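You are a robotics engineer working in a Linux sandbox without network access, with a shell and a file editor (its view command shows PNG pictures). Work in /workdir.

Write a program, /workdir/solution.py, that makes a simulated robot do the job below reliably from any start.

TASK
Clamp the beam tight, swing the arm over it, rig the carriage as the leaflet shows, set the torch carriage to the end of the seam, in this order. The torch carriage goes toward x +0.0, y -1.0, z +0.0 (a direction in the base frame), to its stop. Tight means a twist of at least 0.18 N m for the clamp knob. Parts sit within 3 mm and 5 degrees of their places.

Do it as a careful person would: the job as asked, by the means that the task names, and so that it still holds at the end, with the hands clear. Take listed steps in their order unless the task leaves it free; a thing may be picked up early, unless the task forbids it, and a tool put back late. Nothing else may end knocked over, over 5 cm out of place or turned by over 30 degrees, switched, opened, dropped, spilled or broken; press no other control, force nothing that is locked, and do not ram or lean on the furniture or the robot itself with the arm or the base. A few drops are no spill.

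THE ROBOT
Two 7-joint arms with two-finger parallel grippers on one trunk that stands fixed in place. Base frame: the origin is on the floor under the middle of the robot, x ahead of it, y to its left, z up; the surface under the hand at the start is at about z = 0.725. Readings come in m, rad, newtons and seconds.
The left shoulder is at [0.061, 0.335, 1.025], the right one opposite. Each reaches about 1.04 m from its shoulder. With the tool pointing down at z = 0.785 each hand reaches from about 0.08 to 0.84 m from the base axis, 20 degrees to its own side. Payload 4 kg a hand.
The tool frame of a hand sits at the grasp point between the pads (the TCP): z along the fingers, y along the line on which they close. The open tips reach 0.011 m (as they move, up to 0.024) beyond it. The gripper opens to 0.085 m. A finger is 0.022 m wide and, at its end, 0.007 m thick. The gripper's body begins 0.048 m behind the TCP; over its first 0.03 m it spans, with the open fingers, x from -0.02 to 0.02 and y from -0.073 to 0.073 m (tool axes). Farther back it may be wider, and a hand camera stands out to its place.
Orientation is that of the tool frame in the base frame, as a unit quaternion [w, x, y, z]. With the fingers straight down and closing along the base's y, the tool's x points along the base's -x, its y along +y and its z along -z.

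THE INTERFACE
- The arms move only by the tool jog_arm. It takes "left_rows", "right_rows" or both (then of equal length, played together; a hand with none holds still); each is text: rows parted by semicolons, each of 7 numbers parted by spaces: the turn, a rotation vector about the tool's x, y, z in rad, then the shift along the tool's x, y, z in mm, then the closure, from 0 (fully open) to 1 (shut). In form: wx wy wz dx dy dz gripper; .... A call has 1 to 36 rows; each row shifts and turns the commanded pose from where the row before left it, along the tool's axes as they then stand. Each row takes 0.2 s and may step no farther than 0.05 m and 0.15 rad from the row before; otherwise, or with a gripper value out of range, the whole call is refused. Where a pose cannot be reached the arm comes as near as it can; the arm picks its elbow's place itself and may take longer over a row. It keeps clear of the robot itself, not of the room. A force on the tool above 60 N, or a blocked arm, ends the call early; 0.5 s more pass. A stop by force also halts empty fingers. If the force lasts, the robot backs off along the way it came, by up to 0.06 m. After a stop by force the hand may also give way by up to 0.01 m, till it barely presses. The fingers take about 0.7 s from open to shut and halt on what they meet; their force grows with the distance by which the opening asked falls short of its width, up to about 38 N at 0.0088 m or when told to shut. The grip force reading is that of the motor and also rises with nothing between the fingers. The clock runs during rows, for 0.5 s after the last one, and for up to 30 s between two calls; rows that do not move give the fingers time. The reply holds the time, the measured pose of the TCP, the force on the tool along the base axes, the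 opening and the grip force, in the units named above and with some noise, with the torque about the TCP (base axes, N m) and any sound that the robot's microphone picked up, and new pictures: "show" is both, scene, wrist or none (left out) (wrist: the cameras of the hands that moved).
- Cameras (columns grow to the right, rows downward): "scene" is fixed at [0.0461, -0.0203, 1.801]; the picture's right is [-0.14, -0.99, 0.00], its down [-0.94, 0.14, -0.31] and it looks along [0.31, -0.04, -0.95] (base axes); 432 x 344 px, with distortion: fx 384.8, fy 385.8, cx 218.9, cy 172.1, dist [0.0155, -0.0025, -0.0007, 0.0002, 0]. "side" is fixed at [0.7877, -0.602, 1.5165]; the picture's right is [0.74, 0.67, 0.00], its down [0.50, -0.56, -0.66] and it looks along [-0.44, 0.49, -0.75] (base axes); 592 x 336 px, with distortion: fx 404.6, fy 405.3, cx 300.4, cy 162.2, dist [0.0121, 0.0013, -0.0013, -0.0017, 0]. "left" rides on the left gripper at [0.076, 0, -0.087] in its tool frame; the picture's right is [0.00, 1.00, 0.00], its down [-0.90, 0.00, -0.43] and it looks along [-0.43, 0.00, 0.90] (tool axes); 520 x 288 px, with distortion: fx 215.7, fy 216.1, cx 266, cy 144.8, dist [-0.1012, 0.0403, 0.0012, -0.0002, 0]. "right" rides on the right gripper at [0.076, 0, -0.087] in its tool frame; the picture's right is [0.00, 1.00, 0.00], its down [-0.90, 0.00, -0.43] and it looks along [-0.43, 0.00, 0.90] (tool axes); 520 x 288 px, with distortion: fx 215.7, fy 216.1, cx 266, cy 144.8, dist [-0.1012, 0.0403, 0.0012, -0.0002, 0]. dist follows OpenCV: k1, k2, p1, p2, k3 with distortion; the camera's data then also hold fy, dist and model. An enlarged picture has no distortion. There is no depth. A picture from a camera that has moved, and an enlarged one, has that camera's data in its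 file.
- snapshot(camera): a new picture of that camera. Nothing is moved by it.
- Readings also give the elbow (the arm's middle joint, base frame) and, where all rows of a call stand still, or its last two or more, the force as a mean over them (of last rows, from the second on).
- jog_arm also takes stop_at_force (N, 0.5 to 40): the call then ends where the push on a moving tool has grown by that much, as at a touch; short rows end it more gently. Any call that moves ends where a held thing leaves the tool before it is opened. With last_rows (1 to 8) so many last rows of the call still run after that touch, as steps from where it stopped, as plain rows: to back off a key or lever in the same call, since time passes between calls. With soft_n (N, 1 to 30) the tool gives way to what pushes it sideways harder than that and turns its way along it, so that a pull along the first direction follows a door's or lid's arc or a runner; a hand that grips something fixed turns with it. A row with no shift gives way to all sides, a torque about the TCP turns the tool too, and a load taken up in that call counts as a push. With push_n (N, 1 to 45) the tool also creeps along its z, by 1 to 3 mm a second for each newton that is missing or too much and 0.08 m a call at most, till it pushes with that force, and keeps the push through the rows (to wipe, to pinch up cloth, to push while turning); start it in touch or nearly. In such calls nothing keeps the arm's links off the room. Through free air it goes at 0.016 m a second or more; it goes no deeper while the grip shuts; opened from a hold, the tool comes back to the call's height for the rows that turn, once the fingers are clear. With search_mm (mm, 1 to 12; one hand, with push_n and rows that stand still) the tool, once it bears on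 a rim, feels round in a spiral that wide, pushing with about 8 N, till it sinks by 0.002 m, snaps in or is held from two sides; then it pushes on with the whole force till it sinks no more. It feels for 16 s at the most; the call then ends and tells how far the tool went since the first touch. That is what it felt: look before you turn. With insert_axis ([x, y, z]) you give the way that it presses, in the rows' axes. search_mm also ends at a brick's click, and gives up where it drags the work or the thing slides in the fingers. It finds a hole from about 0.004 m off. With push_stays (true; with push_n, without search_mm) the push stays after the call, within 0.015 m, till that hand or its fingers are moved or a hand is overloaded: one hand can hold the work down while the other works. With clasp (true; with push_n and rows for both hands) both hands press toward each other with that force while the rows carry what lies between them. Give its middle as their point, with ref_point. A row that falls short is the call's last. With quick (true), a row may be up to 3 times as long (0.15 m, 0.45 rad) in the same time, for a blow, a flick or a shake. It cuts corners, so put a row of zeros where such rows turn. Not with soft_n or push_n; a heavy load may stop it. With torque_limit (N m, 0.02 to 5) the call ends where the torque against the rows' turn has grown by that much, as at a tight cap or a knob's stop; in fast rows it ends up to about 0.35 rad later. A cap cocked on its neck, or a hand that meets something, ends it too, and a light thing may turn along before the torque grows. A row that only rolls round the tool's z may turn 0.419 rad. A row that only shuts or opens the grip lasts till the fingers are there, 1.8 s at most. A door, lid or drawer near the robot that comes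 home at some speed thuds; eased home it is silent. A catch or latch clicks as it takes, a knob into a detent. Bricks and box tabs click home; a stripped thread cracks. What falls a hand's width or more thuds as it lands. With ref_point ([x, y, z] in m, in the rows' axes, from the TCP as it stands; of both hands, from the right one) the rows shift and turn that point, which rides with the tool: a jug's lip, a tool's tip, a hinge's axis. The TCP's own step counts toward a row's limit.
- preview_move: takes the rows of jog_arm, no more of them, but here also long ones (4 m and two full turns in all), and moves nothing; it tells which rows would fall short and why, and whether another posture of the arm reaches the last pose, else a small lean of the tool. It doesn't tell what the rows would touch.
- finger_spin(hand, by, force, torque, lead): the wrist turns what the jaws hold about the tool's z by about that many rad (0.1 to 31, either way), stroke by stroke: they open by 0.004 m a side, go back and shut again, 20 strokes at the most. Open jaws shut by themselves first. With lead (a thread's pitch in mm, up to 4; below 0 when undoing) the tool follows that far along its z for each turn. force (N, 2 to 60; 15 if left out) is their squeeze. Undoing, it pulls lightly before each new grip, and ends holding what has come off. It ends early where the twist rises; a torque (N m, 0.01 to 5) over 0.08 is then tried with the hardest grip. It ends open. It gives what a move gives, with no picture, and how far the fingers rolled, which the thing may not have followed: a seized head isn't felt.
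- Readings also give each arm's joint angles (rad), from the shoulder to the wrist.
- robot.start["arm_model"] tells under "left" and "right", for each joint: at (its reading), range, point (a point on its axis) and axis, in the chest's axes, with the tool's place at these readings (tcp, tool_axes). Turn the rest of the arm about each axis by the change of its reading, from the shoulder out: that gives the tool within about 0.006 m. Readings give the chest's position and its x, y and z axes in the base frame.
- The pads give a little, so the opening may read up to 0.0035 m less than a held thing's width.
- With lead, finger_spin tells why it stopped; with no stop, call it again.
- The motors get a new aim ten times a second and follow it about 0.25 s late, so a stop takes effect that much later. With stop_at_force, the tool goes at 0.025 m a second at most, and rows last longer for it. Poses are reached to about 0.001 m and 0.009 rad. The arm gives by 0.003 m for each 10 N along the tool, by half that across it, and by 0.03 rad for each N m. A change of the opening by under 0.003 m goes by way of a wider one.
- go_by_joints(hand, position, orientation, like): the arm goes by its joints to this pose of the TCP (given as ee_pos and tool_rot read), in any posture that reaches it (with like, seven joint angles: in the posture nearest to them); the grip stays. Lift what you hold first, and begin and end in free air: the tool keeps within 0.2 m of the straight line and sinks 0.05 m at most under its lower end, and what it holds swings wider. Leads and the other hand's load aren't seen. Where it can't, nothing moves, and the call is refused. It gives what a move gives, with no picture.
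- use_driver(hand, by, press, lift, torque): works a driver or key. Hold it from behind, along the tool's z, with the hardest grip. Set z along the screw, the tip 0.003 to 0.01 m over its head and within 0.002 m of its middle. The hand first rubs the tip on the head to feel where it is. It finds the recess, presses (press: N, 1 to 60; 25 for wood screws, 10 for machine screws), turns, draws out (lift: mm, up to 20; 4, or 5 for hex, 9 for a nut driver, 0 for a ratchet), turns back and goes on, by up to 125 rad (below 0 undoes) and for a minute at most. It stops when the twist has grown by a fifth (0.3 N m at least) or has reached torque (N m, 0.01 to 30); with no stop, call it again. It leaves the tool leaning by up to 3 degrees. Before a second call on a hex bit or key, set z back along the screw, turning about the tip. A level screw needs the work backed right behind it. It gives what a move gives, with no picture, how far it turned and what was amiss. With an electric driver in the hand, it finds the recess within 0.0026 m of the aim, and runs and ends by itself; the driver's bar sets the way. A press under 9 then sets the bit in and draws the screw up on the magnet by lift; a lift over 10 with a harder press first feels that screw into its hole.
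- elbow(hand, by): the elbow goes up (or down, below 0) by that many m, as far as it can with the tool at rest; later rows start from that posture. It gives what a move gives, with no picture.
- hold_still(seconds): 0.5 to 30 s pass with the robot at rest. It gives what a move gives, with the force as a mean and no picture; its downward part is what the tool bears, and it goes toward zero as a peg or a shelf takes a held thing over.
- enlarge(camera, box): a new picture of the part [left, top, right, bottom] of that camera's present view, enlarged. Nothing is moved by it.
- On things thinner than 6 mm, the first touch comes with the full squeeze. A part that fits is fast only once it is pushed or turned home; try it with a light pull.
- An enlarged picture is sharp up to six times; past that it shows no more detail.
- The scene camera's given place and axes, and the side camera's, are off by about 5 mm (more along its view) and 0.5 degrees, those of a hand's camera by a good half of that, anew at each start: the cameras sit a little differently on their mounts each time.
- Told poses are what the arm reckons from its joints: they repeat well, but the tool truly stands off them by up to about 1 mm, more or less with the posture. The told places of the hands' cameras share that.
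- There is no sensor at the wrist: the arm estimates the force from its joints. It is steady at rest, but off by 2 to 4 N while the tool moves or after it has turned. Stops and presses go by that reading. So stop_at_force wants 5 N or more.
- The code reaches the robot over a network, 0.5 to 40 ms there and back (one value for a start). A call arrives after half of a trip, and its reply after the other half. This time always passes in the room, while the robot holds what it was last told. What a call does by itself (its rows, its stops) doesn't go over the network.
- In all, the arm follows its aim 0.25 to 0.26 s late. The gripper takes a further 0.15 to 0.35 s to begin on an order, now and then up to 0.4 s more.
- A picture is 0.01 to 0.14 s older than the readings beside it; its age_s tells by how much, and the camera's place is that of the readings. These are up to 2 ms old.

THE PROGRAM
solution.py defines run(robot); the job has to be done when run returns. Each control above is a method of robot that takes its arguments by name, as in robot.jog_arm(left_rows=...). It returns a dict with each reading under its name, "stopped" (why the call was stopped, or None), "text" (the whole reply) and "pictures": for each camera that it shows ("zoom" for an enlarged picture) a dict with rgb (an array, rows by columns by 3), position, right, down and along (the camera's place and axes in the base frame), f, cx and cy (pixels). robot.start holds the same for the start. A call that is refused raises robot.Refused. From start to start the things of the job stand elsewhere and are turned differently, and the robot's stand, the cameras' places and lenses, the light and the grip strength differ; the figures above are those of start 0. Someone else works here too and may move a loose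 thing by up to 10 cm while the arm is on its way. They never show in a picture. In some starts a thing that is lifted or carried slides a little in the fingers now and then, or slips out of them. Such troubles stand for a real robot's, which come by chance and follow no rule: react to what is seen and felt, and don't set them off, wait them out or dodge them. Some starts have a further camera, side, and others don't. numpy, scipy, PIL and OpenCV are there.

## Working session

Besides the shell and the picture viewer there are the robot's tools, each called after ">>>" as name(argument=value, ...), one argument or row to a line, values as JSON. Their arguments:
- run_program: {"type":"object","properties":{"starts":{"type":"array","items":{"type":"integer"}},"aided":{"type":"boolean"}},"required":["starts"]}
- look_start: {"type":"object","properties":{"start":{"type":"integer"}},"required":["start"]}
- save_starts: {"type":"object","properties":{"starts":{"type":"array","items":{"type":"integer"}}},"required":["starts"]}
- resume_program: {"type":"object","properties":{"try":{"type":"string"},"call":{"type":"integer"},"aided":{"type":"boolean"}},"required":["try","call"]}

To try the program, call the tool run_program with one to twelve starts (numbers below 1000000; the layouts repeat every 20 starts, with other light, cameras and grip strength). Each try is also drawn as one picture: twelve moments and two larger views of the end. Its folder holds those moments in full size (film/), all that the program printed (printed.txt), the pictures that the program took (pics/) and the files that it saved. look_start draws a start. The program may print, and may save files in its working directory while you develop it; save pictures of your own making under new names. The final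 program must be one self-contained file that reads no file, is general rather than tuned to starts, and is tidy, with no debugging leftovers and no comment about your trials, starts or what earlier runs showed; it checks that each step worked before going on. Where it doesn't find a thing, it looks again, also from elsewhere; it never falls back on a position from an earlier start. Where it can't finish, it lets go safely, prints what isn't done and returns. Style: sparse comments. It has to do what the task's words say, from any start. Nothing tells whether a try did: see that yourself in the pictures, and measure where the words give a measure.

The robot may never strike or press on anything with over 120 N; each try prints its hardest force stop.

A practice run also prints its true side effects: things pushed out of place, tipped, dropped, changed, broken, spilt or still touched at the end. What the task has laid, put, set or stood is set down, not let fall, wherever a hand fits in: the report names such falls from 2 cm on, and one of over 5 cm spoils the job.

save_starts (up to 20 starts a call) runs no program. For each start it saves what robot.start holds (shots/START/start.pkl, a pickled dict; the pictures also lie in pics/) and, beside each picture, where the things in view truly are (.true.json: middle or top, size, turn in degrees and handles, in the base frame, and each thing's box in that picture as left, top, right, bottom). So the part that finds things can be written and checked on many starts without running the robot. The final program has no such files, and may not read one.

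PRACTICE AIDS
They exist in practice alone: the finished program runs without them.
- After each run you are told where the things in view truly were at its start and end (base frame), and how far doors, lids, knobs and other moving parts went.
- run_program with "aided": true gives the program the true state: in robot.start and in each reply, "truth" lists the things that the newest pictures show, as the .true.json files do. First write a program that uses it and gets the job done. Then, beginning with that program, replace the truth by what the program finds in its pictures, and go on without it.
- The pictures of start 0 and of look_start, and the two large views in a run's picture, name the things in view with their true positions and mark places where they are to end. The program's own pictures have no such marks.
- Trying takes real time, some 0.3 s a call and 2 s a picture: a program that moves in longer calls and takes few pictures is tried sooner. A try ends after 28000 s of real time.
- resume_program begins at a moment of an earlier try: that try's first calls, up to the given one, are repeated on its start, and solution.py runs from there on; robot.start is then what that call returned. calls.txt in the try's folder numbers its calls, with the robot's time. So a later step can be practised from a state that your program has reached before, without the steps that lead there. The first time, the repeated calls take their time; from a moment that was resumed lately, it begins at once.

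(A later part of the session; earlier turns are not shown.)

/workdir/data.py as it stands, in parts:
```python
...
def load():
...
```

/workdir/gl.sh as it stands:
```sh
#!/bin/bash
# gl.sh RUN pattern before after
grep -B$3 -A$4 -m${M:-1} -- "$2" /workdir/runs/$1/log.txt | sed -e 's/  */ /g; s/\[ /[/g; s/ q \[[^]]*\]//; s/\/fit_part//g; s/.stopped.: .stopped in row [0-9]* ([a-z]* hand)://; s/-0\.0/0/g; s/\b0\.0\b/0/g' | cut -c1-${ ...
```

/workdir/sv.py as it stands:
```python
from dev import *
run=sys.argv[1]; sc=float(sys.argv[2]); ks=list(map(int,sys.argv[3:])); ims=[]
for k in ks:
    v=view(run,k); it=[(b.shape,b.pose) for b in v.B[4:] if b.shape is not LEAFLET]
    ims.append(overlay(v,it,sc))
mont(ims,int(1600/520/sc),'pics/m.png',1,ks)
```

>>> run_program(
  starts=[200,201,202,203,204,205,206,207,208,209,211,213],
)

```text
start 200: the program ran to its end; ended at 1096 s after 547 calls; force stops 0; side effects: none; picture: runs/021_start200/film.png
truly, at the start (base frame, m): short tacked beam middle [0.292, -0.045, 0.737], turned -92.0 degrees; clamp strap middle [0.605, 0.014, 0.731], turned 14.0 degrees; clamp strap middle [0.372, -0.426, 0.731], turned -139.0 degrees; brake disc middle [0.484, 0.311, 0.73], turned 109.0 degrees; mini wire spool middle [0.64, 0.216, 0.738], turned -35.0 degrees; clamp knob middle [0.329, 0.236, 0.733], turned 147.0 degrees; clamp knob middle [0.6, -0.079, 0.733], turned 110.0 degrees; machine torch middle [0.52, -0.367, 0.798], turned -74.0 degrees; push handle middle [0.538, -0.429, 0.835], turned -74.0 degrees; spool cap middle [0.373, 0.398, 0.733], turned -149.0 degrees; torch carriage middle [0.511, 0.075, 0.767], slid to 0.0 (shut 0.0, open 0.22); swing arm middle [0.511, 0.015, 0.861], turned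 to 0.0 degrees (shut 0.0, open 90.0); torch block middle [0.528, -0.396, 0.771], turned -74.0 degrees; seam rig leaflet middle [0.761, -0.099, 0.858], turned -96.0 degrees
truly, at the end (base frame, m): short tacked beam middle [0.401, -0.05, 0.759], turned -90.0 degrees; clamp strap middle [0.369, 0.109, 0.778], turned 90.0 degrees; clamp strap middle [0.37, -0.21, 0.778], turned -90.0 degrees; brake disc middle [0.511, -0.1, 0.782], turned 165.0 degrees; mini wire spool middle [0.511, -0.1, 0.8], turned -106.0 degrees; clamp knob middle [0.37, 0.11, 0.792], turned 120.0 degrees; clamp knob middle [0.37, -0.21, 0.792], turned 90.0 degrees; machine torch middle [0.401, -0.16, 0.85], turned -74.0 degrees; push handle middle [0.511, -0.204, 0.795], turned 33.0 degrees; spool cap middle [0.511, -0.1, 0.821], turned 137.0 degrees; torch carriage middle [0.511, -0.145, 0.767], slid to 0.22 (shut 0.0, open 0.22); torch block middle [0.528, -0.396, 0.771], turned -74.0 degrees
truly, parts that move: torch carriage slides from 0 (shut) to 220 (open) mm: 0 at the start, 0 to 220 on the way, 220 at the end; swing arm turns from 0 (shut) to 90 (open) degrees: 0 at the start, 0 to 90 on the way, 90 at the end
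t=1096 real=1318 cpu=55 search wire spool | search spool cap

start 201: the program ran to its end; ended at 1089 s after 550 calls; force stops 0; side effects: none; picture: runs/021_start201/film.png
truly, at the start (base frame, m): short tacked beam middle [0.234, 0.053, 0.737], turned -90.0 degrees; clamp strap middle [0.463, 0.488, 0.731], turned 82.0 degrees; clamp strap middle [0.331, -0.338, 0.731], turned 85.0 degrees; brake disc middle [0.452, 0.334, 0.73], turned 68.0 degrees; mini wire spool middle [0.564, 0.32, 0.738], turned 157.0 degrees; clamp knob middle [0.264, 0.443, 0.733], turned 42.0 degrees; clamp knob middle [0.364, -0.265, 0.733], turned -26.0 degrees; machine torch middle [0.56, -0.243, 0.798], turned -76.0 degrees; push handle middle [0.576, -0.306, 0.835], turned -76.0 degrees; spool cap middle [0.233, 0.273, 0.733], turned -98.0 degrees; torch carriage middle [0.461, 0.175, 0.767], slid to 0.0 (shut 0.0, open 0.22); swing arm middle [0.461, 0.115, 0.861], turned to 0.0 degrees (shut 0.0, open 90.0); torch block middle [0.568, -0.272, 0.771], turned -76.0 degrees; seam rig leaflet middle [0.731, 0.034, 0.858], turned -94.0 degrees
truly, at the end (base frame, m): short tacked beam middle [0.351, 0.05, 0.759], turned -90.0 degrees; clamp strap middle [0.32, 0.21, 0.778], turned 90.0 degrees; clamp strap middle [0.32, -0.11, 0.778], turned 90.0 degrees; brake disc middle [0.461, 0.0, 0.782], turned 129.0 degrees; mini wire spool middle [0.461, 0.0, 0.8], turned -125.0 degrees; clamp knob middle [0.32, 0.21, 0.792], turned 12.0 degrees; clamp knob middle [0.32, -0.11, 0.792], turned -54.0 degrees; machine torch middle [0.351, -0.06, 0.85], turned -75.0 degrees; push handle middle [0.461, -0.104, 0.795], turned 0.0 degrees; spool cap middle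 [0.461, 0.0, 0.821], turned -121.0 degrees; torch carriage middle [0.461, -0.045, 0.767], slid to 0.22 (shut 0.0, open 0.22)
truly, parts that move: torch carriage slides from 0 (shut) to 220 (open) mm: 0 at the start, 0 to 220 on the way, 220 at the end; swing arm turns from 0 (shut) to 90 (open) degrees: 0 at the start, 0 to 90 on the way, 89.9 at the end
t=1089 real=1235 cpu=53

start 202: the program ran to its end; ended at 1156 s after 624 calls; force stops 0; side effects: none; picture: runs/021_start202/film.png
truly, at the start (base frame, m): short tacked beam middle [0.345, 0.177, 0.737], turned -92.0 degrees; clamp strap middle [0.625, 0.454, 0.731], turned -159.0 degrees; clamp strap middle [0.683, 0.063, 0.731], turned 54.0 degrees; brake disc middle [0.488, 0.456, 0.73], turned 77.0 degrees; mini wire spool middle [0.697, 0.446, 0.738], turned 178.0 degrees; clamp knob middle [0.425, 0.48, 0.733], turned -107.0 degrees; clamp knob middle [0.398, -0.164, 0.733], turned -8.0 degrees; machine torch middle [0.679, -0.144, 0.798], turned -122.0 degrees; push handle middle [0.644, -0.199, 0.835], turned -122.0 degrees; spool cap middle [0.438, 0.398, 0.733], turned 58.0 degrees; torch carriage middle [0.561, 0.225, 0.767], slid to 0.0 (shut 0.0, open 0.22); swing arm middle [0.561, 0.165, 0.861], turned to 0.0 degrees (shut 0.0, open 90.0); torch block middle [0.663, -0.17, 0.771], turned -122.0 degrees
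truly, at the end (base frame, m): short tacked beam middle [0.451, 0.1, 0.759], turned -90.0 degrees; clamp strap middle [0.42, 0.26, 0.778], turned -90.0 degrees; clamp strap middle [0.42, -0.061, 0.778], turned 90.0 degrees; brake disc middle [0.561, 0.05, 0.782], turned 121.0 degrees; mini wire spool middle [0.561, 0.05, 0.8], turned -119.0 degrees; clamp knob middle [0.42, 0.26, 0.792], turned -132.0 degrees; clamp knob middle [0.42, -0.06, 0.792], turned -36.0 degrees; machine torch middle [0.451, -0.01, 0.85], turned -89.0 degrees; push handle middle [0.561, -0.054, 0.795], turned -45.0 degrees; spool cap middle [0.561, 0.05, 0.821], turned 108.0 degrees; torch carriage middle [0.561, 0.005, 0.767], slid to 0.22 (shut 0.0, open 0.22)
truly, parts that move: torch carriage slides from 0 (shut) to 220 (open) mm: 0 at the start, 0 to 220 on the way, 220 at the end; swing arm turns from 0 (shut) to 90 (open) degrees: 0 at the start, 0 to 90 on the way, 90 at the end
t=1156 real=1359 cpu=60 search torch

start 203: the program ran to its end; ended at 1613 s after 914 calls; force stops 0; side effects: none; picture: runs/021_start203/film.png
truly, at the start (base frame, m): short tacked beam middle [0.222, -0.002, 0.737], turned -91.0 degrees; clamp strap middle [0.561, 0.22, 0.731], turned -131.0 degrees; clamp strap middle [0.317, -0.335, 0.731], turned 37.0 degrees; brake disc middle [0.277, 0.362, 0.73], turned -103.0 degrees; mini wire spool middle [0.499, 0.344, 0.738], turned -59.0 degrees; clamp knob middle [0.364, 0.353, 0.733], turned 136.0 degrees; clamp knob middle [0.399, -0.307, 0.733], turned 161.0 degrees; machine torch middle [0.56, -0.282, 0.798], turned -111.0 degrees; push handle middle [0.537, -0.343, 0.835], turned -111.0 degrees; spool cap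 middle [0.407, 0.282, 0.733], turned 136.0 degrees; torch carriage middle [0.461, 0.125, 0.767], slid to 0.0 (shut 0.0, open 0.22); swing arm middle [0.461, 0.065, 0.861], turned to 0.0 degrees (shut 0.0, open 90.0); torch block middle [0.549, -0.31, 0.771], turned -111.0 degrees; seam rig leaflet middle [0.743, 0.106, 0.858], turned -99.0 degrees
truly, at the end (base frame, m): short tacked beam middle [0.351, 0.0, 0.759], turned -90.0 degrees; clamp strap middle [0.321, 0.16, 0.778], turned -90.0 degrees; clamp strap middle [0.32, -0.16, 0.778], turned 90.0 degrees; brake disc middle [0.461, 0.13, 0.782], turned -45.0 degrees; mini wire spool middle [0.461, 0.131, 0.8], turned -30.0 degrees; clamp knob middle [0.32, 0.16, 0.792], turned 110.0 degrees; clamp knob middle [0.32, -0.16, 0.792], turned 127.0 degrees; machine torch middle [0.56, -0.282, 0.798], turned -111.0 degrees; push handle middle [0.536, -0.343, 0.835], turned -112.0 degrees; spool cap middle [0.461, 0.131, 0.821], turned 88.0 degrees; torch carriage middle [0.461, 0.085, 0.767], slid to 0.0392 (shut 0.0, open 0.22); torch block middle [0.549, -0.31, 0.771], turned -111.0 degrees
truly, parts that move: torch carriage slides from 0 (shut) to 220 (open) mm: 0 at the start, 0 to 39.2 on the way, 39.2 at the end; swing arm turns from 0 (shut) to 90 (open) degrees: 0 at the start, 0 to 90 on the way, 90 at the end
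Stopped because it found no way there; nothing moved. Not done: fit the push handle; fit the torch; run the carriage to the end of the seam.
t=1613 real=1577 cpu=116 search wire spool | search wire spool | search wire spool | 439 TROUBLE the wire spool is not where it was | pv | pv | pv | 553 TROUBLE it found no way there; nothing moved | pv | pv | pv | 612 TROUBLE it found no way there; nothing moved | pv | pv | pv | 668 TROUBLE it found no way there; nothing moved | pv | pv | pv | 727 TROUBLE it found no way there; nothing moved | pv | pv | pv | 786 TROUBLE it found no way there; nothing moved | pv | pv | pv | 845 TROUBLE it found no way there; nothing moved | pv | pv | pv | 901 TROUBLE it found no way there; nothing moved | 911 TROUBLE it found no way t

start 204: the program ran to its end; ended at 1230 s after 632 calls; force stops 0; side effects: none; picture: runs/021_start204/film.png
truly, at the start (base frame, m): short tacked beam middle [0.29, 0.253, 0.737], turned -100.0 degrees; clamp strap middle [0.427, 0.456, 0.731], turned 3.0 degrees; clamp strap middle [0.314, -0.169, 0.731], turned -148.0 degrees; brake disc middle [0.529, 0.56, 0.73], turned 106.0 degrees; mini wire spool middle [0.588, 0.214, 0.738], turned 166.0 degrees; clamp knob middle [0.364, 0.615, 0.733], turned -4.0 degrees; clamp knob middle [0.379, -0.139, 0.733], turned -10.0 degrees; machine torch middle [0.488, -0.181, 0.798], turned -92.0 degrees; push handle middle [0.487, -0.246, 0.835], turned -92.0 degrees; spool cap middle [0.543, 0.451, 0.733], turned -85.0 degrees; torch carriage middle [0.511, 0.275, 0.767], slid to 0.0 (shut 0.0, open 0.22); swing arm middle [0.511, 0.215, 0.861], turned to 0.0 degrees (shut 0.0, open 90.0); torch block middle [0.488, -0.211, 0.771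], turned -92.0 degrees; seam rig leaflet middle [0.786, 0.211, 0.858], turned -81.0 degrees
truly, at the end (base frame, m): short tacked beam middle [0.401, 0.15, 0.759], turned -90.0 degrees; clamp strap middle [0.37, 0.31, 0.778], turned -90.0 degrees; clamp strap middle [0.369, -0.009, 0.778], turned -90.0 degrees; brake disc middle [0.511, 0.1, 0.782], turned 136.0 degrees; mini wire spool middle [0.511, 0.1, 0.8], turned -124.0 degrees; clamp knob middle [0.37, 0.31, 0.792], turned -37.0 degrees; clamp knob middle [0.37, -0.01, 0.792], turned -29.0 degrees; machine torch middle [0.401, 0.04, 0.85], turned -90.0 degrees; push handle middle [0.511, -0.004, 0.795], turned 42.0 degrees; spool cap middle [0.511, 0.1, 0.821], turned -44.0 degrees; torch carriage middle [0.511, 0.055, 0.767], slid to 0.22 (shut 0.0, open 0.22)
truly, parts that move: torch carriage slides from 0 (shut) to 220 (open) mm: 0 at the start, 0 to 220 on the way, 220 at the end; swing arm turns from 0 (shut) to 90 (open) degrees: 0 at the start, 0 to 90 on the way, 90 at the end
Stopped because it did not take. Not done: run the carriage to the end of the seam.
t=1230 real=1330 cpu=81 search clamp strap | 629 TROUBLE it did not take

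start 205: the program ran to its end; ended at 1095 s after 555 calls; force stops 0; side effects: none; picture: runs/021_start205/film.png
truly, at the start (base frame, m): short tacked beam middle [0.396, -0.11, 0.737], turned -92.0 degrees; clamp strap middle [0.507, 0.28, 0.731], turned 155.0 degrees; clamp strap middle [0.777, -0.509, 0.731], turned -126.0 degrees; brake disc middle [0.531, 0.148, 0.73], turned 150.0 degrees; mini wire spool middle [0.786, 0.133, 0.738], turned 37.0 degrees; clamp knob middle [0.711, 0.205, 0.733], turned 100.0 degrees; clamp knob middle [0.673, -0.11, 0.733], turned -75.0 degrees; machine torch middle [0.508, -0.472, 0.798], turned -116.0 degrees; push handle middle [0.479, -0.53, 0.835], turned -116.0 degrees; spool cap middle [0.707, 0.076, 0.733], turned 73.0 degrees; torch carriage middle [0.611, -0.025, 0.767], slid to 0.0 (shut 0.0, open 0.22); swing arm middle [0.611, -0.085, 0.861], turned to 0.0 degrees (shut 0.0, open 90.0); torch block middle [0.494, -0.498, 0.771], turned -116.0 degrees
truly, at the end (base frame, m): short tacked beam middle [0.501, -0.149, 0.759], turned -90.0 degrees; clamp strap middle [0.47, 0.01, 0.778], turned 90.0 degrees; clamp strap middle [0.47, -0.31, 0.778], turned -90.0 degrees; brake disc middle [0.611, -0.2, 0.782], turned -134.0 degrees; mini wire spool middle [0.611, -0.2, 0.8], turned -18.0 degrees; clamp knob middle [0.47, 0.01, 0.792], turned 84.0 degrees; clamp knob middle [0.47, -0.31, 0.792], turned -107.0 degrees; machine torch middle [0.501, -0.26, 0.85], turned -120.0 degrees; push handle middle [0.611, -0.304, 0.795], turned 0.0 degrees; spool cap middle [0.611, -0.2, 0.821], turned 21.0 degrees; torch carriage middle [0.611, -0.245, 0.767], slid to 0.22 (shut 0.0, open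 0.22); torch block middle [0.494, -0.498, 0.771], turned -116.0 degrees; swing arm middle [0.566, -0.26, 0.861], turned to 90.0 degrees (shut 0.0, open 90.0)
truly, parts that move: torch carriage slides from 0 (shut) to 220 (open) mm: 0 at the start, 0 to 220 on the way, 220 at the end; swing arm turns from 0 (shut) to 90 (open) degrees: 0 at the start, 0 to 90 on the way, 90 at the end
t=1095 real=1290 cpu=52 search torch

start 206: the program ran to its end; ended at 1100 s after 552 calls; force stops 0; side effects: none; picture: runs/021_start206/film.png
truly, at the start (base frame, m): short tacked beam middle [0.341, -0.016, 0.737], turned -89.0 degrees; clamp strap middle [0.425, 0.291, 0.731], turned 82.0 degrees; clamp strap middle [0.358, -0.291, 0.731], turned 26.0 degrees; brake disc middle [0.466, 0.426, 0.73], turned -80.0 degrees; mini wire spool middle [0.662, 0.349, 0.738], turned 42.0 degrees; clamp knob middle [0.405, 0.355, 0.733], turned -42.0 degrees; clamp knob middle [0.414, -0.366, 0.733], turned 152.0 degrees; machine torch middle [0.495, -0.279, 0.798], turned -82.0 degrees; push handle middle [0.504, -0.344, 0.835], turned -82.0 degrees; spool cap middle [0.59, 0.294, 0.733], turned 19.0 degrees; torch carriage middle [0.561, 0.125, 0.767], slid to 0.0 (shut 0.0, open 0.22); swing arm middle [0.561, 0.065, 0.861], turned to 0.0 degrees (shut 0.0, open 90.0); torch block middle [0.499, -0.309, 0.771], turned -82.0 degrees; seam rig leaflet middle [0.732, -0.042, 0.858], turned -90.0 degrees
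truly, at the end (base frame, m): short tacked beam middle [0.451, 0.0, 0.759], turned -90.0 degrees; clamp strap middle [0.42, 0.161, 0.778], turned 90.0 degrees; clamp strap middle [0.42, -0.16, 0.778], turned 88.0 degrees; brake disc middle [0.561, -0.049, 0.782], turned -41.0 degrees; mini wire spool middle [0.561, -0.049, 0.8], turned 112.0 degrees; clamp knob middle [0.42, 0.16, 0.792], turned -64.0 degrees; clamp knob middle [0.42, -0.16, 0.792], turned -130.0 degrees; machine torch middle [0.451, -0.11, 0.85], turned -75.0 degrees; push handle middle [0.561, -0.154, 0.795], turned 0.0 degrees; spool cap middle [0.561, -0.05, 0.821], turned -43.0 degrees; torch carriage middle [0.561, -0.095, 0.767], slid to 0.22 (shut 0.0, open 0.22); torch block middle [0.499, -0.309, 0.771], turned -82.0 degrees
truly, parts that move: torch carriage slides from 0 (shut) to 220 (open) mm: 0 at the start, 0 to 220 on the way, 220 at the end; swing arm turns from 0 (shut) to 90 (open) degrees: 0 at the start, 0 to 90 on the way, 90 at the end
t=1100 real=1222 cpu=50

start 207: the program ran to its end; ended at 1078 s after 544 calls; force stops 0; side effects: none; picture: runs/021_start207/film.png
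truly, at the start (base frame, m): short tacked beam middle [0.228, -0.03, 0.737], turned -82.0 degrees; clamp strap middle [0.456, 0.303, 0.731], turned -82.0 degrees; clamp strap middle [0.591, -0.138, 0.731], turned -135.0 degrees; brake disc middle [0.386, 0.395, 0.73], turned 66.0 degrees; mini wire spool middle [0.553, 0.269, 0.738], turned -112.0 degrees; clamp knob middle [0.345, 0.248, 0.733], turned 166.0 degrees; clamp knob middle [0.594, -0.364, 0.733], turned 159.0 degrees; machine torch middle [0.42, -0.383, 0.798], turned -113.0 degrees; push handle middle [0.394, -0.443, 0.835], turned -113.0 degrees; spool cap middle [0.508, 0.412, 0.733], turned 172.0 degrees; torch carriage middle [0.461, 0.075, 0.767], slid to 0.0 (shut 0.0, open 0.22); swing arm middle [0.461, 0.015, 0.861], turned to 0.0 degrees (shut 0.0, open 90.0); torch block middle [0.408, -0.41, 0.771], turned -113.0 degrees; seam rig leaflet middle [0.76, -0.005, 0.858], turned -94.0 degrees
truly, at the end (base frame, m): short tacked beam middle [0.351, -0.049, 0.759], turned -90.0 degrees; clamp strap middle [0.32, 0.11, 0.778], turned -90.0 degrees; clamp strap middle [0.32, -0.21, 0.778], turned -91.0 degrees; brake disc middle [0.461, -0.099, 0.782], turned 112.0 degrees; mini wire spool middle [0.461, -0.1, 0.8], turned 165.0 degrees; clamp knob middle [0.32, 0.11, 0.792], turned 148.0 degrees; clamp knob middle [0.32, -0.21, 0.792], turned 132.0 degrees; machine torch middle [0.351, -0.16, 0.85], turned -104.0 degrees; push handle middle [0.461, -0.204, 0.796], turned 0.0 degrees; spool cap middle [0.461, -0.1, 0.821], turned 105.0 degrees; torch carriage middle [0.461, -0.145, 0.767], slid to 0.22 (shut 0.0, open 0.22); torch block middle [0.408, -0.41, 0.771], turned -113.0 degrees
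truly, parts that move: torch carriage slides from 0 (shut) to 220 (open) mm: 0 at the start, 0 to 220 on the way, 220 at the end; swing arm turns from 0 (shut) to 90 (open) degrees: 0 at the start, 0 to 90 on the way, 90 at the end
t=1078 real=1258 cpu=48

start 208: the program ran to its end; ended at 1139 s after 584 calls; force stops 0; side effects: none; picture: runs/021_start208/film.png
truly, at the start (base frame, m): short tacked beam middle [0.44, -0.018, 0.737], turned -92.0 degrees; clamp strap middle [0.657, 0.279, 0.731], turned -57.0 degrees; clamp strap middle [0.771, -0.421, 0.731], turned -32.0 degrees; brake disc middle [0.55, 0.4, 0.73], turned 45.0 degrees; mini wire spool middle [0.452, 0.411, 0.738], turned -78.0 degrees; clamp knob middle [0.575, 0.275, 0.733], turned -118.0 degrees; clamp knob middle [0.747, -0.167, 0.733], turned -21.0 degrees; machine torch middle [0.769, -0.235, 0.798], turned -91.0 degrees; push handle middle [0.768, -0.3, 0.835], turned -91.0 degrees; spool cap middle [0.717, 0.38, 0.733], turned -161.0 degrees; torch carriage middle [0.661, 0.125, 0.767], slid to 0.0 (shut 0.0, open 0.22); swing arm middle [0.661, 0.065, 0.861], turned to 0.0 degrees (shut 0.0, open 90.0); seam rig leaflet middle [0.877, 0.101, 0.858], turned -100.0 degrees
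truly, at the end (base frame, m): short tacked beam middle [0.551, 0.0, 0.759], turned -90.0 degrees; clamp strap middle [0.52, 0.16, 0.778], turned -90.0 degrees; clamp strap middle [0.52, -0.16, 0.778], turned 90.0 degrees; brake disc middle [0.662, -0.05, 0.782], turned 91.0 degrees; mini wire spool middle [0.661, -0.05, 0.8], turned -8.0 degrees; clamp knob middle [0.52, 0.16, 0.792], turned -142.0 degrees; clamp knob middle [0.52, -0.16, 0.792], turned -56.0 degrees; machine torch middle [0.551, -0.11, 0.85], turned -90.0 degrees; push handle middle [0.661, -0.154, 0.795], turned -15.0 degrees; spool cap middle [0.661, -0.05, 0.821], turned 131.0 degrees; torch carriage middle [0.661, -0.095, 0.767], slid to 0.22 (shut 0.0, open 0.22)
truly, parts that move: torch carriage slides from 0 (shut) to 220 (open) mm: 0 at the start, 0 to 220 on the way, 220 at the end; swing arm turns from 0 (shut) to 90 (open) degrees: 0 at the start, 0 to 90 on the way, 90 at the end
t=1139 real=1314 cpu=62

start 209: the program ran to its end; ended at 1572 s after 887 calls; force stops 0; side effects: none; picture: runs/021_start209/film.png
truly, at the start (base frame, m): short tacked beam middle [0.565, 0.115, 0.737], turned 99.0 degrees; clamp strap middle [0.246, 0.446, 0.731], turned 37.0 degrees; clamp strap middle [0.341, -0.394, 0.731], turned -82.0 degrees; brake disc middle [0.339, 0.393, 0.73], turned 114.0 degrees; mini wire spool middle [0.531, 0.352, 0.738], turned -8.0 degrees; clamp knob middle [0.378, 0.321, 0.733], turned 14.0 degrees; clamp knob middle [0.221, 0.086, 0.733], turned -155.0 degrees; machine torch middle [0.521, -0.281, 0.798], turned -65.0 degrees; push handle middle [0.549, -0.339, 0.835], turned -65.0 degrees; spool cap middle [0.322, 0.304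, 0.733], turned -175.0 degrees; torch carriage middle [0.461, 0.125, 0.767], slid to 0.0 (shut 0.0, open 0.22); swing arm middle [0.461, 0.065, 0.861], turned to 0.0 degrees (shut 0.0, open 90.0); torch block middle [0.534, -0.308, 0.771], turned -65.0 degrees; seam rig leaflet middle [0.745, 0.057, 0.858], turned -84.0 degrees
truly, at the end (base frame, m): short tacked beam middle [0.351, 0.0, 0.759], turned 90.0 degrees; clamp strap middle [0.32, 0.16, 0.778], turned 90.0 degrees; clamp strap middle [0.319, -0.16, 0.778], turned -90.0 degrees; brake disc middle [0.461, 0.17, 0.782], turned 158.0 degrees; mini wire spool middle [0.461, 0.17, 0.8], turned 57.0 degrees; clamp knob middle [0.32, 0.16, 0.792], turned -9.0 degrees; clamp knob middle [0.32, -0.16, 0.792], turned 169.0 degrees; machine torch middle [0.521, -0.281, 0.798], turned -65.0 degrees; push handle middle [0.549, -0.339, 0.835], turned -62.0 degrees; spool cap middle [0.461, 0.17, 0.821], turned -121.0 degrees; torch carriage middle [0.461, 0.125, 0.767], slid to 0.0001 (shut 0.0, open 0.22); torch block middle [0.534, -0.308, 0.771], turned -65.0 degrees
truly, parts that move: torch carriage slides from 0 (shut) to 220 (open) mm: 0 at the start, 0 to 0.1 on the way, 0.1 at the end; swing arm turns from 0 (shut) to 90 (open) degrees: 0 at the start, 0 to 90 on the way, 90 at the end
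Stopped because it found no way there; nothing moved. Not done: fit the push handle; fit the torch; run the carriage to the end of the seam.
t=1572 real=1596 cpu=110 287 TROUBLE stopped in row 11 (right hand): the held thing left the tool; the commanded pose is now the measured one | pv | pv | pv | 525 TROUBLE it found no way there; nothing moved | pv | pv | pv | 581 TROUBLE it found no way there; nothing moved | pv | pv | pv | 641 TROUBLE it found no way there; nothing moved | pv | pv | pv | 700 TROUBLE it found no way there; nothing moved | pv | pv | pv | 757 TROUBLE it found no way there; nothing moved | pv | pv | pv | 816 TROUBLE it found no way there; nothing moved | pv | pv | pv | 872 TROUBLE it found no way there; nothing moved | 884 TROUBLE it foun

start 211: the program ran to its end; ended at 1085 s after 543 calls; force stops 0; side effects: none; picture: runs/021_start211/film.png
truly, at the start (base frame, m): short tacked beam middle [0.294, 0.134, 0.737], turned -91.0 degrees; clamp strap middle [0.345, 0.507, 0.731], turned -155.0 degrees; clamp strap middle [0.384, -0.272, 0.731], turned 168.0 degrees; brake disc middle [0.436, 0.325, 0.73], turned 25.0 degrees; mini wire spool middle [0.597, 0.457, 0.738], turned -95.0 degrees; clamp knob middle [0.556, 0.37, 0.733], turned 112.0 degrees; clamp knob middle [0.585, 0.051, 0.733], turned -76.0 degrees; machine torch middle [0.534, -0.279, 0.798], turned -91.0 degrees; push handle middle [0.533, -0.344, 0.835], turned -91.0 degrees; spool cap middle [0.408, 0.456, 0.733], turned 171.0 degrees; torch carriage middle [0.511, 0.175, 0.767], slid to 0.0 (shut 0.0, open 0.22); swing arm middle [0.511, 0.115, 0.861], turned to 0.0 degrees (shut 0.0, open 90.0); torch block middle [0.533, -0.309, 0.771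], turned -91.0 degrees; seam rig leaflet middle [0.752, -0.037, 0.858], turned -98.0 degrees
truly, at the end (base frame, m): short tacked beam middle [0.401, 0.049, 0.759], turned -90.0 degrees; clamp strap middle [0.37, 0.209, 0.778], turned 90.0 degrees; clamp strap middle [0.371, -0.11, 0.778], turned 90.0 degrees; brake disc middle [0.511, 0.0, 0.782], turned 78.0 degrees; mini wire spool middle [0.511, 0.0, 0.8], turned -27.0 degrees; clamp knob middle [0.37, 0.21, 0.792], turned 80.0 degrees; clamp knob middle [0.37, -0.11, 0.792], turned -102.0 degrees; machine torch middle [0.401, -0.06, 0.85], turned -90.0 degrees; push handle middle [0.511, -0.104, 0.795], turned 0.0 degrees; spool cap middle [0.511, 0.0, 0.821], turned -152.0 degrees; torch carriage middle [0.511, -0.045, 0.767], slid to 0.22 (shut 0.0, open 0.22); torch block middle [0.533, -0.309, 0.771], turned -91.0 degrees
truly, parts that move: torch carriage slides from 0 (shut) to 220 (open) mm: 0 at the start, 0 to 220 on the way, 220 at the end; swing arm turns from 0 (shut) to 90 (open) degrees: 0 at the start, 0 to 90 on the way, 90 at the end
t=1085 real=1277 cpu=53

start 213: the program ran to its end; ended at 1476 s after 842 calls; force stops 0; side effects: none; picture: runs/021_start213/film.png
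truly, at the start (base frame, m): short tacked beam middle [0.247, -0.016, 0.737], turned -93.0 degrees; clamp strap middle [0.558, 0.272, 0.731], turned 80.0 degrees; clamp strap middle [0.315, -0.4, 0.731], turned -96.0 degrees; brake disc middle [0.277, 0.367, 0.73], turned 156.0 degrees; mini wire spool middle [0.383, 0.46, 0.738], turned 114.0 degrees; clamp knob middle [0.492, 0.367, 0.733], turned 94.0 degrees; clamp knob middle [0.54, -0.142, 0.733], turned 45.0 degrees; machine torch middle [0.437, -0.328, 0.798], turned -98.0 degrees; push handle middle [0.428, -0.392, 0.835], turned -98.0 degrees; spool cap middle [0.462, 0.266, 0.733], turned 115.0 degrees; torch carriage middle [0.461, 0.125, 0.767], slid to 0.0 (shut 0.0, open 0.22); swing arm middle [0.461, 0.065, 0.861], turned to 0.0 degrees (shut 0.0, open 90.0); torch block middle [0.433, -0.358, 0.771], turned -98.0 degrees; seam rig leaflet middle [0.735, -0.005, 0.858], turned -94.0 degrees
truly, at the end (base frame, m): short tacked beam middle [0.351, 0.0, 0.759], turned -90.0 degrees; clamp strap middle [0.32, 0.16, 0.778], turned 90.0 degrees; clamp strap middle [0.32, -0.16, 0.778], turned -90.0 degrees; brake disc middle [0.461, 0.168, 0.782], turned -145.0 degrees; mini wire spool middle [0.46, 0.169, 0.8], turned 168.0 degrees; clamp knob middle [0.32, 0.16, 0.792], turned 73.0 degrees; clamp knob middle [0.32, -0.16, 0.792], turned 16.0 degrees; machine torch middle [0.437, -0.328, 0.798], turned -98.0 degrees; push handle middle [0.428, -0.393, 0.835], turned -96.0 degrees; spool cap middle [0.461, 0.169, 0.821], turned 107.0 degrees; torch carriage middle [0.461, 0.123, 0.767], slid to 0.0014 (shut 0.0, open 0.22); torch block middle [0.433, -0.358, 0.771], turned -98.0 degrees
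truly, parts that move: torch carriage slides from 0 (shut) to 220 (open) mm: 0 at the start, 0 to 1.4 on the way, 1.4 at the end; swing arm turns from 0 (shut) to 90 (open) degrees: 0 at the start, 0 to 90 on the way, 90 at the end
Stopped because it found no way there; nothing moved. Not done: fit the push handle; fit the torch; run the carriage to the end of the seam.
t=1476 real=1553 cpu=91 pv | pv | pv | 478 TROUBLE it found no way there; nothing moved | pv | pv | pv | 534 TROUBLE it found no way there; nothing moved | pv | pv | pv | 590 TROUBLE it found no way there; nothing moved | pv | pv | pv | 649 TROUBLE it found no way there; nothing moved | pv | pv | pv | 705 TROUBLE it found no way there; nothing moved | pv | pv | pv | 764 TROUBLE it found no way there; nothing moved | pv | pv | pv | 823 TROUBLE it found no way there; nothing moved | search push handle | 839 TROUBLE it found no way there; nothing moved
```

```bash
cd /workdir && grep -m1 -A32 'PLAN push handle' runs/021_start213/log.txt | sed -e 's/  */ /g; s/\[ /[/g; s/ e\[[^]]*\] r\[[^]]*\]//; s/ F \[[^]]*\]//' | cut -c1-210; for r in 203 209; do grep -m1 'PLAN push handle' runs/021_start$r/log.txt| sed -e 's/  */ /g'; grep -m3 PREVIEW runs/021_start$r/log.txt; done
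```

```text
PLAN push handle right cost 2.6 seat True grasp [-0.0 0.0 13.2] pick [27.2 -392.6 131.2] y172 l0 put [61.0 66.6 90.2] y-90 l0 2.4s
 456 945.5 l travel/park/go [18.7 561.2 375.1] y90 l0 w85.3 q [-0.4 0.3 0.3 1.4 -0.1 1.5 2.2] 
 457 946.8 l travel/park/go [18.5 561.1 374.8] y90 l0 w85.3 q [-0.4 0.3 0.3 1.4 -0.1 1.5 2.2] 
 459 950.7 r travel/go/go_to_see [31.2 -393.3 353.3] y172 l1 w85.3 q [2.1 -0.2 2.1 1.6 0.2 1.4 -0.1] 
 460 952.1 r travel/go/go_to_see [31.2 -393.1 351.1] y172 l0 w85.3 q [2.1 -0.2 2.1 1.6 0.2 1.4 -0.1] 
 461 view 83 approach/fit_part
 463 954.0 r travel/go/go_to_see [-26.3 -384.7 245.8] y172 l0 w85.3 q [2.0 -0.2 2.1 2.0 0.2 1.0 -0.1] 
 464 955.5 r travel/go/go_to_see [-26.1 -385.3 219.4] y172 l0 w85.3 q [2.1 -0.2 2.1 2.1 0.2 1.0 -0.2] 
 465 view 84 close_views/approach/fit_part
 467 957.3 r travel/go/approach [27.8 -392.2 204.4] y172 l0 w38.1 q [2.2 -0.4 2.2 1.9 0.4 1.0 -0.3] 
 468 958.6 r travel/go/approach [27.0 -392.6 191.6] y172 l0 w38.1 q [2.2 -0.4 2.3 2.0 0.4 0.9 -0.3] 
 469 view 85 approach/fit_part
NOTE examine/approach/fit_part push handle q0.80 True [27.6 -392.1 118.0] z[0.0 0.0 57.3] x172.1 d[0.4 0.5 0.0]
 470 959.9 r reach_in/take/fit_part [27.6 -392.6 183.1] y172 l0 w38.1 q [2.3 -0.4 2.3 2.0 0.4 0.9 -0.4] 
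 471 963.0 r reach_in/take/fit_part [28.1 -392.2 130.6] y172 l0 w38.1 q [2.4 -0.5 2.4 2.0 0.5 0.8 -0.5] 
 472 964.3 r grip/take/fit_part [27.9 -392.2 130.6] y172 l0 w24.1 q [2.4 -0.5 2.4 2.1 0.5 0.8 -0.5] 
 473 965.9 r take/fit_part [27.7 -392.3 157.2] y172 l0 w24.1 q [2.3 -0.5 2.3 2.0 0.5 0.8 -0.4] 
PREVIEW can_follow/travel/go 13: joint 1 at its end (1 is at the shoulder); short by 0.032 m and 0.122 rad; another po
PREVIEW can_follow/travel/go 17: joint 1, 7 at its end (1 is at the shoulder); short by 0.004 m and 0.035 rad; another
PREVIEW can_follow/travel/go 23: joint 6, 7 at its end (1 is at the shoulder); short by 0.013 m and 0.227 rad; another
 477 970.0 r change_posture/travel/go [28.6 -392.6 340.5] y172 l0 w24.1 q [2.1 -0.2 2.1 1.7 0.2 1.4 -0.1] 
## 478 TROUBLE it found no way there; nothing moved
 480 970.9 r travel/go/set_down [28.7 -392.6 340.1] y172 l0 w24.1 q [2.1 -0.2 2.1 1.7 0.2 1.4 -0.1] 
 481 974.0 r travel/go/set_down [28.1 -391.9 162.8] y172 l0 w24.1 q [2.3 -0.5 2.3 2.0 0.5 0.9 -0.4] 
 482 view 86 check_hold/lower/set_down
HOLD push handle view 86 sup 0.76 d [-0.0 0.5 -0.2] deg [0.2 -0.1 0.0] foot [-0.1 0.3 -0.2]
 483 975.4 r lower/set_down/let_go [27.9 -391.7 154.3] y172 l0 w24.1 q [2.3 -0.5 2.3 2.0 0.5 0.8 -0.4] 
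 484 976.5 r settle/lower/set_down [28.2 -392.3 148.3] y172 l0 w24.1 q [2.3 -0.5 2.3 2.0 0.5 0.8 -0.4] 
 485 979.2 r feel/sink/lower [27.9 -391.7 130.8] y172 l1 w24.1 q [2.4 -0.5 2.4 2.1 0.5 0.8 -0.5] {'stopped': "stopped in row 10 (right hand): TOUCH"}
 486 980.3 r grip/release/let_go [27.9 -391.7 130.8] y172 l1 w38.4 q [2.4 -0.5 2.4 2.1 0.5 0.8 -0.5] 
 487 982.4 r release/let_go [28.1 -392.2 190.3] y172 l1 w38.4 q [2.2 -0.4 2.2 2.0 0.4 0.9 -0.4] 
 489 985.8 r travel/park/go [22.2 -560.7 373.9] y-90 l0 w38.4 q [1.7 -0.6 1.6 1.4 0.6 1.7 1.6] 
 490 987.1 r travel/park/go [22.1 -560.3 374.1] y-90 l0 w38.4 q [1.7 -0.6 1.6 1.4 0.6 1.7 1.6] 
PLAN push handle right cost 2.3 seat True grasp [-0.0 0.0 13.2] pick [ 136.9 -342.7 131.2] y-171 l0 put [61.0 28.3 90.2] y-90 l0 2.1s
PREVIEW can_follow/travel/go  11: joint 1 at its end (1 is at the shoulder); short by 0.032 m and 0.122 rad; another po
PREVIEW can_follow/travel/go  19: joint 1, 7 at its end (1 is at the shoulder); short by 0.004 m and 0.052 rad; another
PREVIEW can_follow/travel/go  21: joint 7 at its end (1 is at the shoulder); short by 0.004 m and 0.087 rad; another po
PLAN push handle right cost 2.6 seat True grasp [-0.0 0.0 13.2] pick [ 148.5 -338.9 131.2] y175 l0 put [61.0 67.0 90.2] y-90 l0 2.7s
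PREVIEW can_follow/travel/go  10: joint 1 at its end (1 is at the shoulder); short by 0.003 m and 0.017 rad; another po
PREVIEW can_follow/travel/go  18: joint 1, 7 at its end (1 is at the shoulder); short by 0.013 m and 0.122 rad; another
PREVIEW can_follow/travel/go  22: joint 6, 7 at its end (1 is at the shoulder); short by 0.004 m and 0.087 rad; another
```

```bash
cd /workdir && ./gl.sh 021_start204 'DONE fit_part torch' 0 30 | grep -v travel | cut -c1-170; echo; ./gl.sh 021_start203 'search wire' 14 22 | cut -c1-230
```

```text
DONE fit_part torch
 535 1037.6 l reach_in/hold/run_carriage [60.6 66.8 141.8] y90 l0 e[-0.4 -0.2 -0.4] r[0 6 -4] F [0.1 -0.1 -0.9] w38.4 
 536 1040.7 l reach_in/hold/run_carriage [61.5 66.7 90.2] y90 l0 e[0.5 -0.3 0] r[0 -3 4] F [-0.6 -0.1 0] w38.4 
 537 1042.6 l grip/run_carriage [61.6 66.7 90.3] y90 l0 e[0.4 -0.2 0.1] r[0 -5 3] F [-0.8 -0.1 0.3] w23.9 
 538 1051.5 l run_carriage [62.1 -143.2 90.5] y90 l0 e[0.8 0 0.3] r[3 -3 3] F [1.6 3.6 1.1] w23.9 
 539 1054.4 l feel/run_carriage [62.0 -154.4 91.0] y91 l1 e[0.4 13.8 0.7] r[10 4 6] F [-1.3 3.1 -0.3] w23.9 { TOUCH"}
 540 1055.5 l grip/release/run_carriage [61.9 -155.4 91.2] y90 l0 e[0.2 -1.0 0.6] r[-10 2 -4] F [-1.2 -1.8 -1.2] w37.5 
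 541 1057.7 l release/run_carriage [61.8 -155.0 151.1] y90 l0 e[0.1 -0.2 0.3] r[-7 2 -3] F [-1.2 -1.7 -0.5] w37.5 
 545 view 97 sight_carriage/run_carriage
 549 1073.2 l reach_in/hold/run_carriage [60.8 -150.8 142.3] y90 l0 e[-0.2 0.5 0.1] r[-4 1 3] F [-1.3 -1.5 0.3] w38.1 
 550 1076.7 l reach_in/hold/run_carriage [61.4 -151.2 90.8] y90 l0 e[0.4 0.1 0.6] r[-4 1 3] F [1.2 0.2 -1.5] w38.1 
 551 1078.6 l grip/run_carriage [61.2 -151.0 91.0] y90 l0 e[0.1 0.2 0.6] r[-3 -8 2] F [2.3 0.8 -0.9] w23.9 
 552 1079.5 l run_carriage [61.6 -144.1 90.7] y90 l0 e[0.4 -1.2 0.1] r[-3 2 -2] F [0.6 -3.2 0.6] w23.9 
 553 1082.3 l feel/run_carriage [61.9 -152.2 91.1] y90 l1 e[0.6 16.1 0.5] r[15 1 7] F [-2.2 2.4 1.2] w23.9 { TOUCH"}
 554 1083.4 l grip/release/run_carriage [61.0 -152.7 91.2] y90 l0 e[-0.5 -0.5 0.4] r[1 1 -4] F [-0.9 -1.0 0] w37.5 
 555 1085.5 l release/run_carriage [61.5 -152.9 151.3] y90 l0 e[0.2 -0.4 0.4] r[-1 -4 -2] F [-1.0 -0.8 0.6] w37.5 
 559 view 98 sight_carriage/run_carriage
 563 1100.3 l reach_in/hold/run_carriage [60.8 -150.6 142.2] y90 l0 e[-0.2 0.3 0] r[0 -6 0] F [-1.2 0.7 -0.2] w38.1 
 564 1103.7 l reach_in/hold/run_carriage [61.4 -151.0 90.4] y90 l0 e[0.4 -0.1 0.2] r[3 -6 0] F [-0.7 0.1 0.5] w38.1 
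 565 1105.7 l grip/run_carriage [61.8 -151.0 90.5] y90 l0 e[0.7 -0.1 0.3] r[-1 -1 0] F [0.4 0 0] w23.9 
 566 1106.6 l run_carriage [61.5 -144.1 90.7] y90 l0 e[0.1 -1.0 0.4] r[-6 -1 -3] F [0.6 -2.3 -0.4] w23.9 

 396 866.7 l reach_in/take [99.1 344.1 21.2] y180 l0 e[0.2 0.1 -0.2] r[0 0 -2] F [2.3 0.3 -0.6] w72.5 
 397 868.3 l grip/take [99.2 343.6 21.4] y180 l0 e[0.2 -0.4 0.1] r[0 0 -1] F [2.5 -0.2 -0.6] w57.6 
 398 869.5 l take [99.2 344.0 32.5] y180 l0 e[0.1 0.1 0.2] r[0 0 -1] F [1.7 0.1 -4.1] w57.6 
 400 874.6 l travel/go/insert [61.5 170.4 136.8] y-105 l0 e[0.4 0.2 0.4] r[-1 2 3] F [0.8 1.2 -2.9] w57.6 
 401 876.0 l travel/go/insert [61.6 170.4 136.8] y-105 l0 e[0.5 0.2 0.4] r[-3 0 3] F [1.3 1.2 -2.9] w57.6 
 402 view 72 check_hold/lower/insert
HOLD wire spool view 72 sup 0.31 d [0.6 0.1 -0.7] deg [-0.3 0.7 0] foot [0.5 0 -0.7]
 403 877.4 l lower/insert [62.0 170.4 132.8] y-105 l0 e[0.9 0.2 5.4] r[-4 -1 3] F [0.2 2.1 8.3] w57.6 
 404 878.7 l settle/lower/insert [63.6 170.9 123.4] y-105 l1 e[2.5 0.7 1.5] r[3 -13 -4] F [2.1 2.4 11.1] w57.6 
 405 879.7 l settle/lower/insert [63.8 170.7 123.3] y-105 l1 e[2.7 0.5 1.4] r[2 -9 -2] F [3.1 3.6 10.5] w57.6 
 406 880.6 l settle/lower/insert [63.7 170.8 123.3] y-105 l1 e[2.6 0.6 1.4] r[-1 -11 -2] F [3.9 2.0 12.3] w57.6 
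 407 881.6 l settle/lower/insert [63.8 170.4 123.3] y-105 l0 e[2.7 0.2 1.4] r[-4 -5 -1] F [6.2 2.3 11.4] w57.6 
 408 882.7 l feel/sink/lower [63.9 170.5 123.0] y-105 l0 e[1.9 0.2 46.5] r[-2 -3 1] F [-1.0 -0.2 -0.6] w57.6 { TOUCH"}
 409 902.2 l lower/insert [66.6 180.2 89.4] y-101 l1 F [0.5 0.8 -2.8] w57.6 { it sank and bears again, or is held from two sides; the commanded pose is now the measured one', 'the left tool 
## search wire spool
 410 903.4 l feel/sink/lower [67.9 180.2 88.9] y-101 l1 e[1.3 0 11.5] r[-2 -1 0] F [-0.2 1.5 -2.5] w57.6 { TOUCH"}
 411 905.9 l lower/insert [67.2 180.5 135.7] y-101 l1 e[0.1 0.3 -0.7] r[-1 -1 1] F [0 0.6 -2.7] w57.6 
 412 view 73 check_hold/lower/insert
HOLD wire spool view 73 sup 0.22 d [1.1 -0.2 0.2] deg [0 3.7 0] foot [0.2 -0.2 0.2]
 413 907.6 l lower/insert [61.3 170.2 127.3] y-105 l0 e[0.2 0 -0.1] r[-6 1 1] F [0.2 -0.1 -3.8] w57.6 
 414 908.7 l settle/lower/insert [61.6 171.1 121.6] y-105 l0 e[0.5 0.9 -0.3] r[-6 1 1] F [-0.2 -0.3 -2.1] w57.6 
 415 909.7 l settle/lower/insert [61.8 169.8 121.8] y-105 l0 e[0.7 -0.4 -0.1] r[4 1 1] F [-0.3 -0.3 -2.2] w57.6 
 416 910.6 l settle/lower/insert [60.7 170.0 122.3] y-105 l0 e[-0.4 -0.2 0.4] r[4 1 1] F [0.1 -0.1 -1.9] w57.6 
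 417 911.6 l settle/lower/insert [60.7 170.1 122.2] y-105 l0 e[-0.4 -0.1 0.3] r[4 1 1] F [0 0.2 -1.7] w57.6 
 418 913.2 l feel/sink/lower [60.4 170.7 114.1] y-105 l0 e[-0.5 0.5 36.9] r[-1 3 0] F [-0.1 -0.7 -3.1] w57.6 { TOUCH"}
 419 914.5 l feel/sink/lower [61.3 170.7 113.4] y-105 l0 e[0.5 0.3 36.0] r[-6 -2 -1] F [-0.3 0 -3.6] w57.6 { TOUCH"}
 420 920.1 l lower/insert [59.5 171.4 107.3] y-107 l2 F [0.5 1.3 -3.5] w58.1 { it sank and bears again, or is held from two sides; the commanded pose is now the measured one', 'the left tool
## search wire spool
 421 921.2 l feel/sink/lower [59.6 171.4 107.2] y-107 l2 e[0.1 0 29.8] r[0 0 0] F [-1.3 -0.2 -1.8] w58.1 { TOUCH"}
 422 923.2 l lower/insert [60.0 171.4 136.3] y-107 l2 e[0.5 0 -0.1] r[0 0 0] F [-0.5 -0.9 -4.7] w58.1 
 423 view 74 check_hold/lower/insert
HOLD wire spool view 74 sup 0.25 d [1.2 0.1 -3.6] deg [0 8.6 0] foot [-0.7 0.1 -3.5]
 424 924.8 l lower/insert [61.6 169.7 124.2] y-105 l9 e[0.7 -0.1 0.4] r[-1 1 0] F [-1.0 -0.4 -3.3] w58.1 
 425 925.9 l settle/lower/insert [61.1 169.5 117.9] y-105 l9 e[0.2 -0.3 -0.4] r[-1 1 0] F [-0.1 0.7 -3.5] w58.1 
 426 926.9 l settle/lower/insert [61.2 169.4 118.2] y-105 l9 e[0.3 -0.4 -0.1] r[-1 1 -3] F [-0.1 1.0 -3.8] w58.1 
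 427 927.8 l settle/lower/insert [61.2 169.4 118.1] y-105 l9 e[0.3 -0.4 -0.2] r[-1 1 -3] F [-0.3 0.9 -3.6] w58.1 
 428 928.8 l settle/lower/insert [60.6 170.0 118.1] y-105 l9 e[-0.3 0.2 -0.2] r[-1 1 -3] F [-0.1 0.7 -4.2] w58.1 
```

```bash
cd /workdir && python3 sv.py 021_start203 1 72 73 74 75 && grep -h 'HOLD' runs/02[01]_*/log.txt | awk '{k=$2" "$3; for(i=1;i<=NF;i++) if($i=="sup") s[k]=s[k]" "$(i+1)} END{for(k in s) print k, s[k]}' | sed 's/ 0\./ /g'; python3 -c "
import pickle,numpy as np
np.set_printoptions(suppress=True,precision=3,linewidth=200)
s=pickle.load(open('shots/3/start.pkl','rb'))
for side in ('left','right'):
  for k,v in s['arm_model'][side].items(): print(side,k,np.array(v).round(3).tolist())
"
```

```text
torch view  72 74 74 76 73 74 69 76 75 68 74 65 79 72 70 77 76 74 75 69 76
clamp knob  78 83 85 84 81 74 76 85 74 80 82 81 82 74 78 71 79 80 84 72 86 77 85 82 83 84 75 78 83 73 85 79 74 74 86 88 81 89 89 84 83 81 87 90 84 79 84 82
clamp strap  90 82 81 81 79 90 82 78 81 93 81 88 81 78 81 93 82 92 81 90 81 81 80 90 82 92 82 83 81 91 82 90 82 81 82 88 80 83 81 93 81 81 82 85 82 88 89 93
spool cap  82 79 82 80 79 76 79 81 78 80 81 77 78 80 79 84 84 84 79 83 76 80 79 79 82 78 81
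beam view  78 76 59 74 74 61 69 73 76 77 58 75 65 75 75 77 63 62 73 61 74 75 76 80
push handle  57 61 65 52 79 49 84 71 68 70 67 65 79 63 64 64 74 70 67 68 74 69 77 71 55 72 62 75 76 81 79 79 82 77 69 76 79 80 82 77 81 81
brake disc  60 57 62 58 59 59 58 62 66 59 65 60 55 65 60 65 62 62 57 57 58 56 59 67
wire spool  76 80 78 75 76 79 72 79 77 78 91 74 79 79 77 31 22 25 79 78 82 74 82 76 78 74 79
left at [0.323, 0.396, -0.358, 1.349, 0.137, 1.42, 2.465]
left range [[-3.054, 3.054], [-2.199, 2.199], [-3.054, 3.054], [0.035, 2.531], [-3.054, 3.054], [-2.042, 2.042], [-3.054, 3.054]]
left point [[0.06, 0.33, -0.128], [0.062, 0.335, 0.0], [0.141, 0.315, 0.194], [0.214, 0.285, 0.389], [0.37, 0.15, 0.359], [0.452, 0.085, 0.343], [0.452, 0.084, 0.176]]
left axis [[0.0, 0.0, -1.0], [0.318, 0.948, 0.0], [0.366, -0.122, 0.923], [0.604, 0.785, -0.135], [0.771, -0.619, -0.15], [0.626, 0.78, -0.0], [0.0, -0.001, -1.0]]Traceback (most recent call last):
  File "<string>", line 6, in <module>
    for k,v in s['arm_model'][side].items(): print(side,k,np.array(v).round(3).tolist())
                                                          ~~~~~~~~~~~~~~~~~^^^
numpy._core._exceptions._UFuncOutputCastingError: Cannot cast ufunc 'multiply' output from dtype('float64') to dtype('bool') with casting rule 'same_kind'
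```

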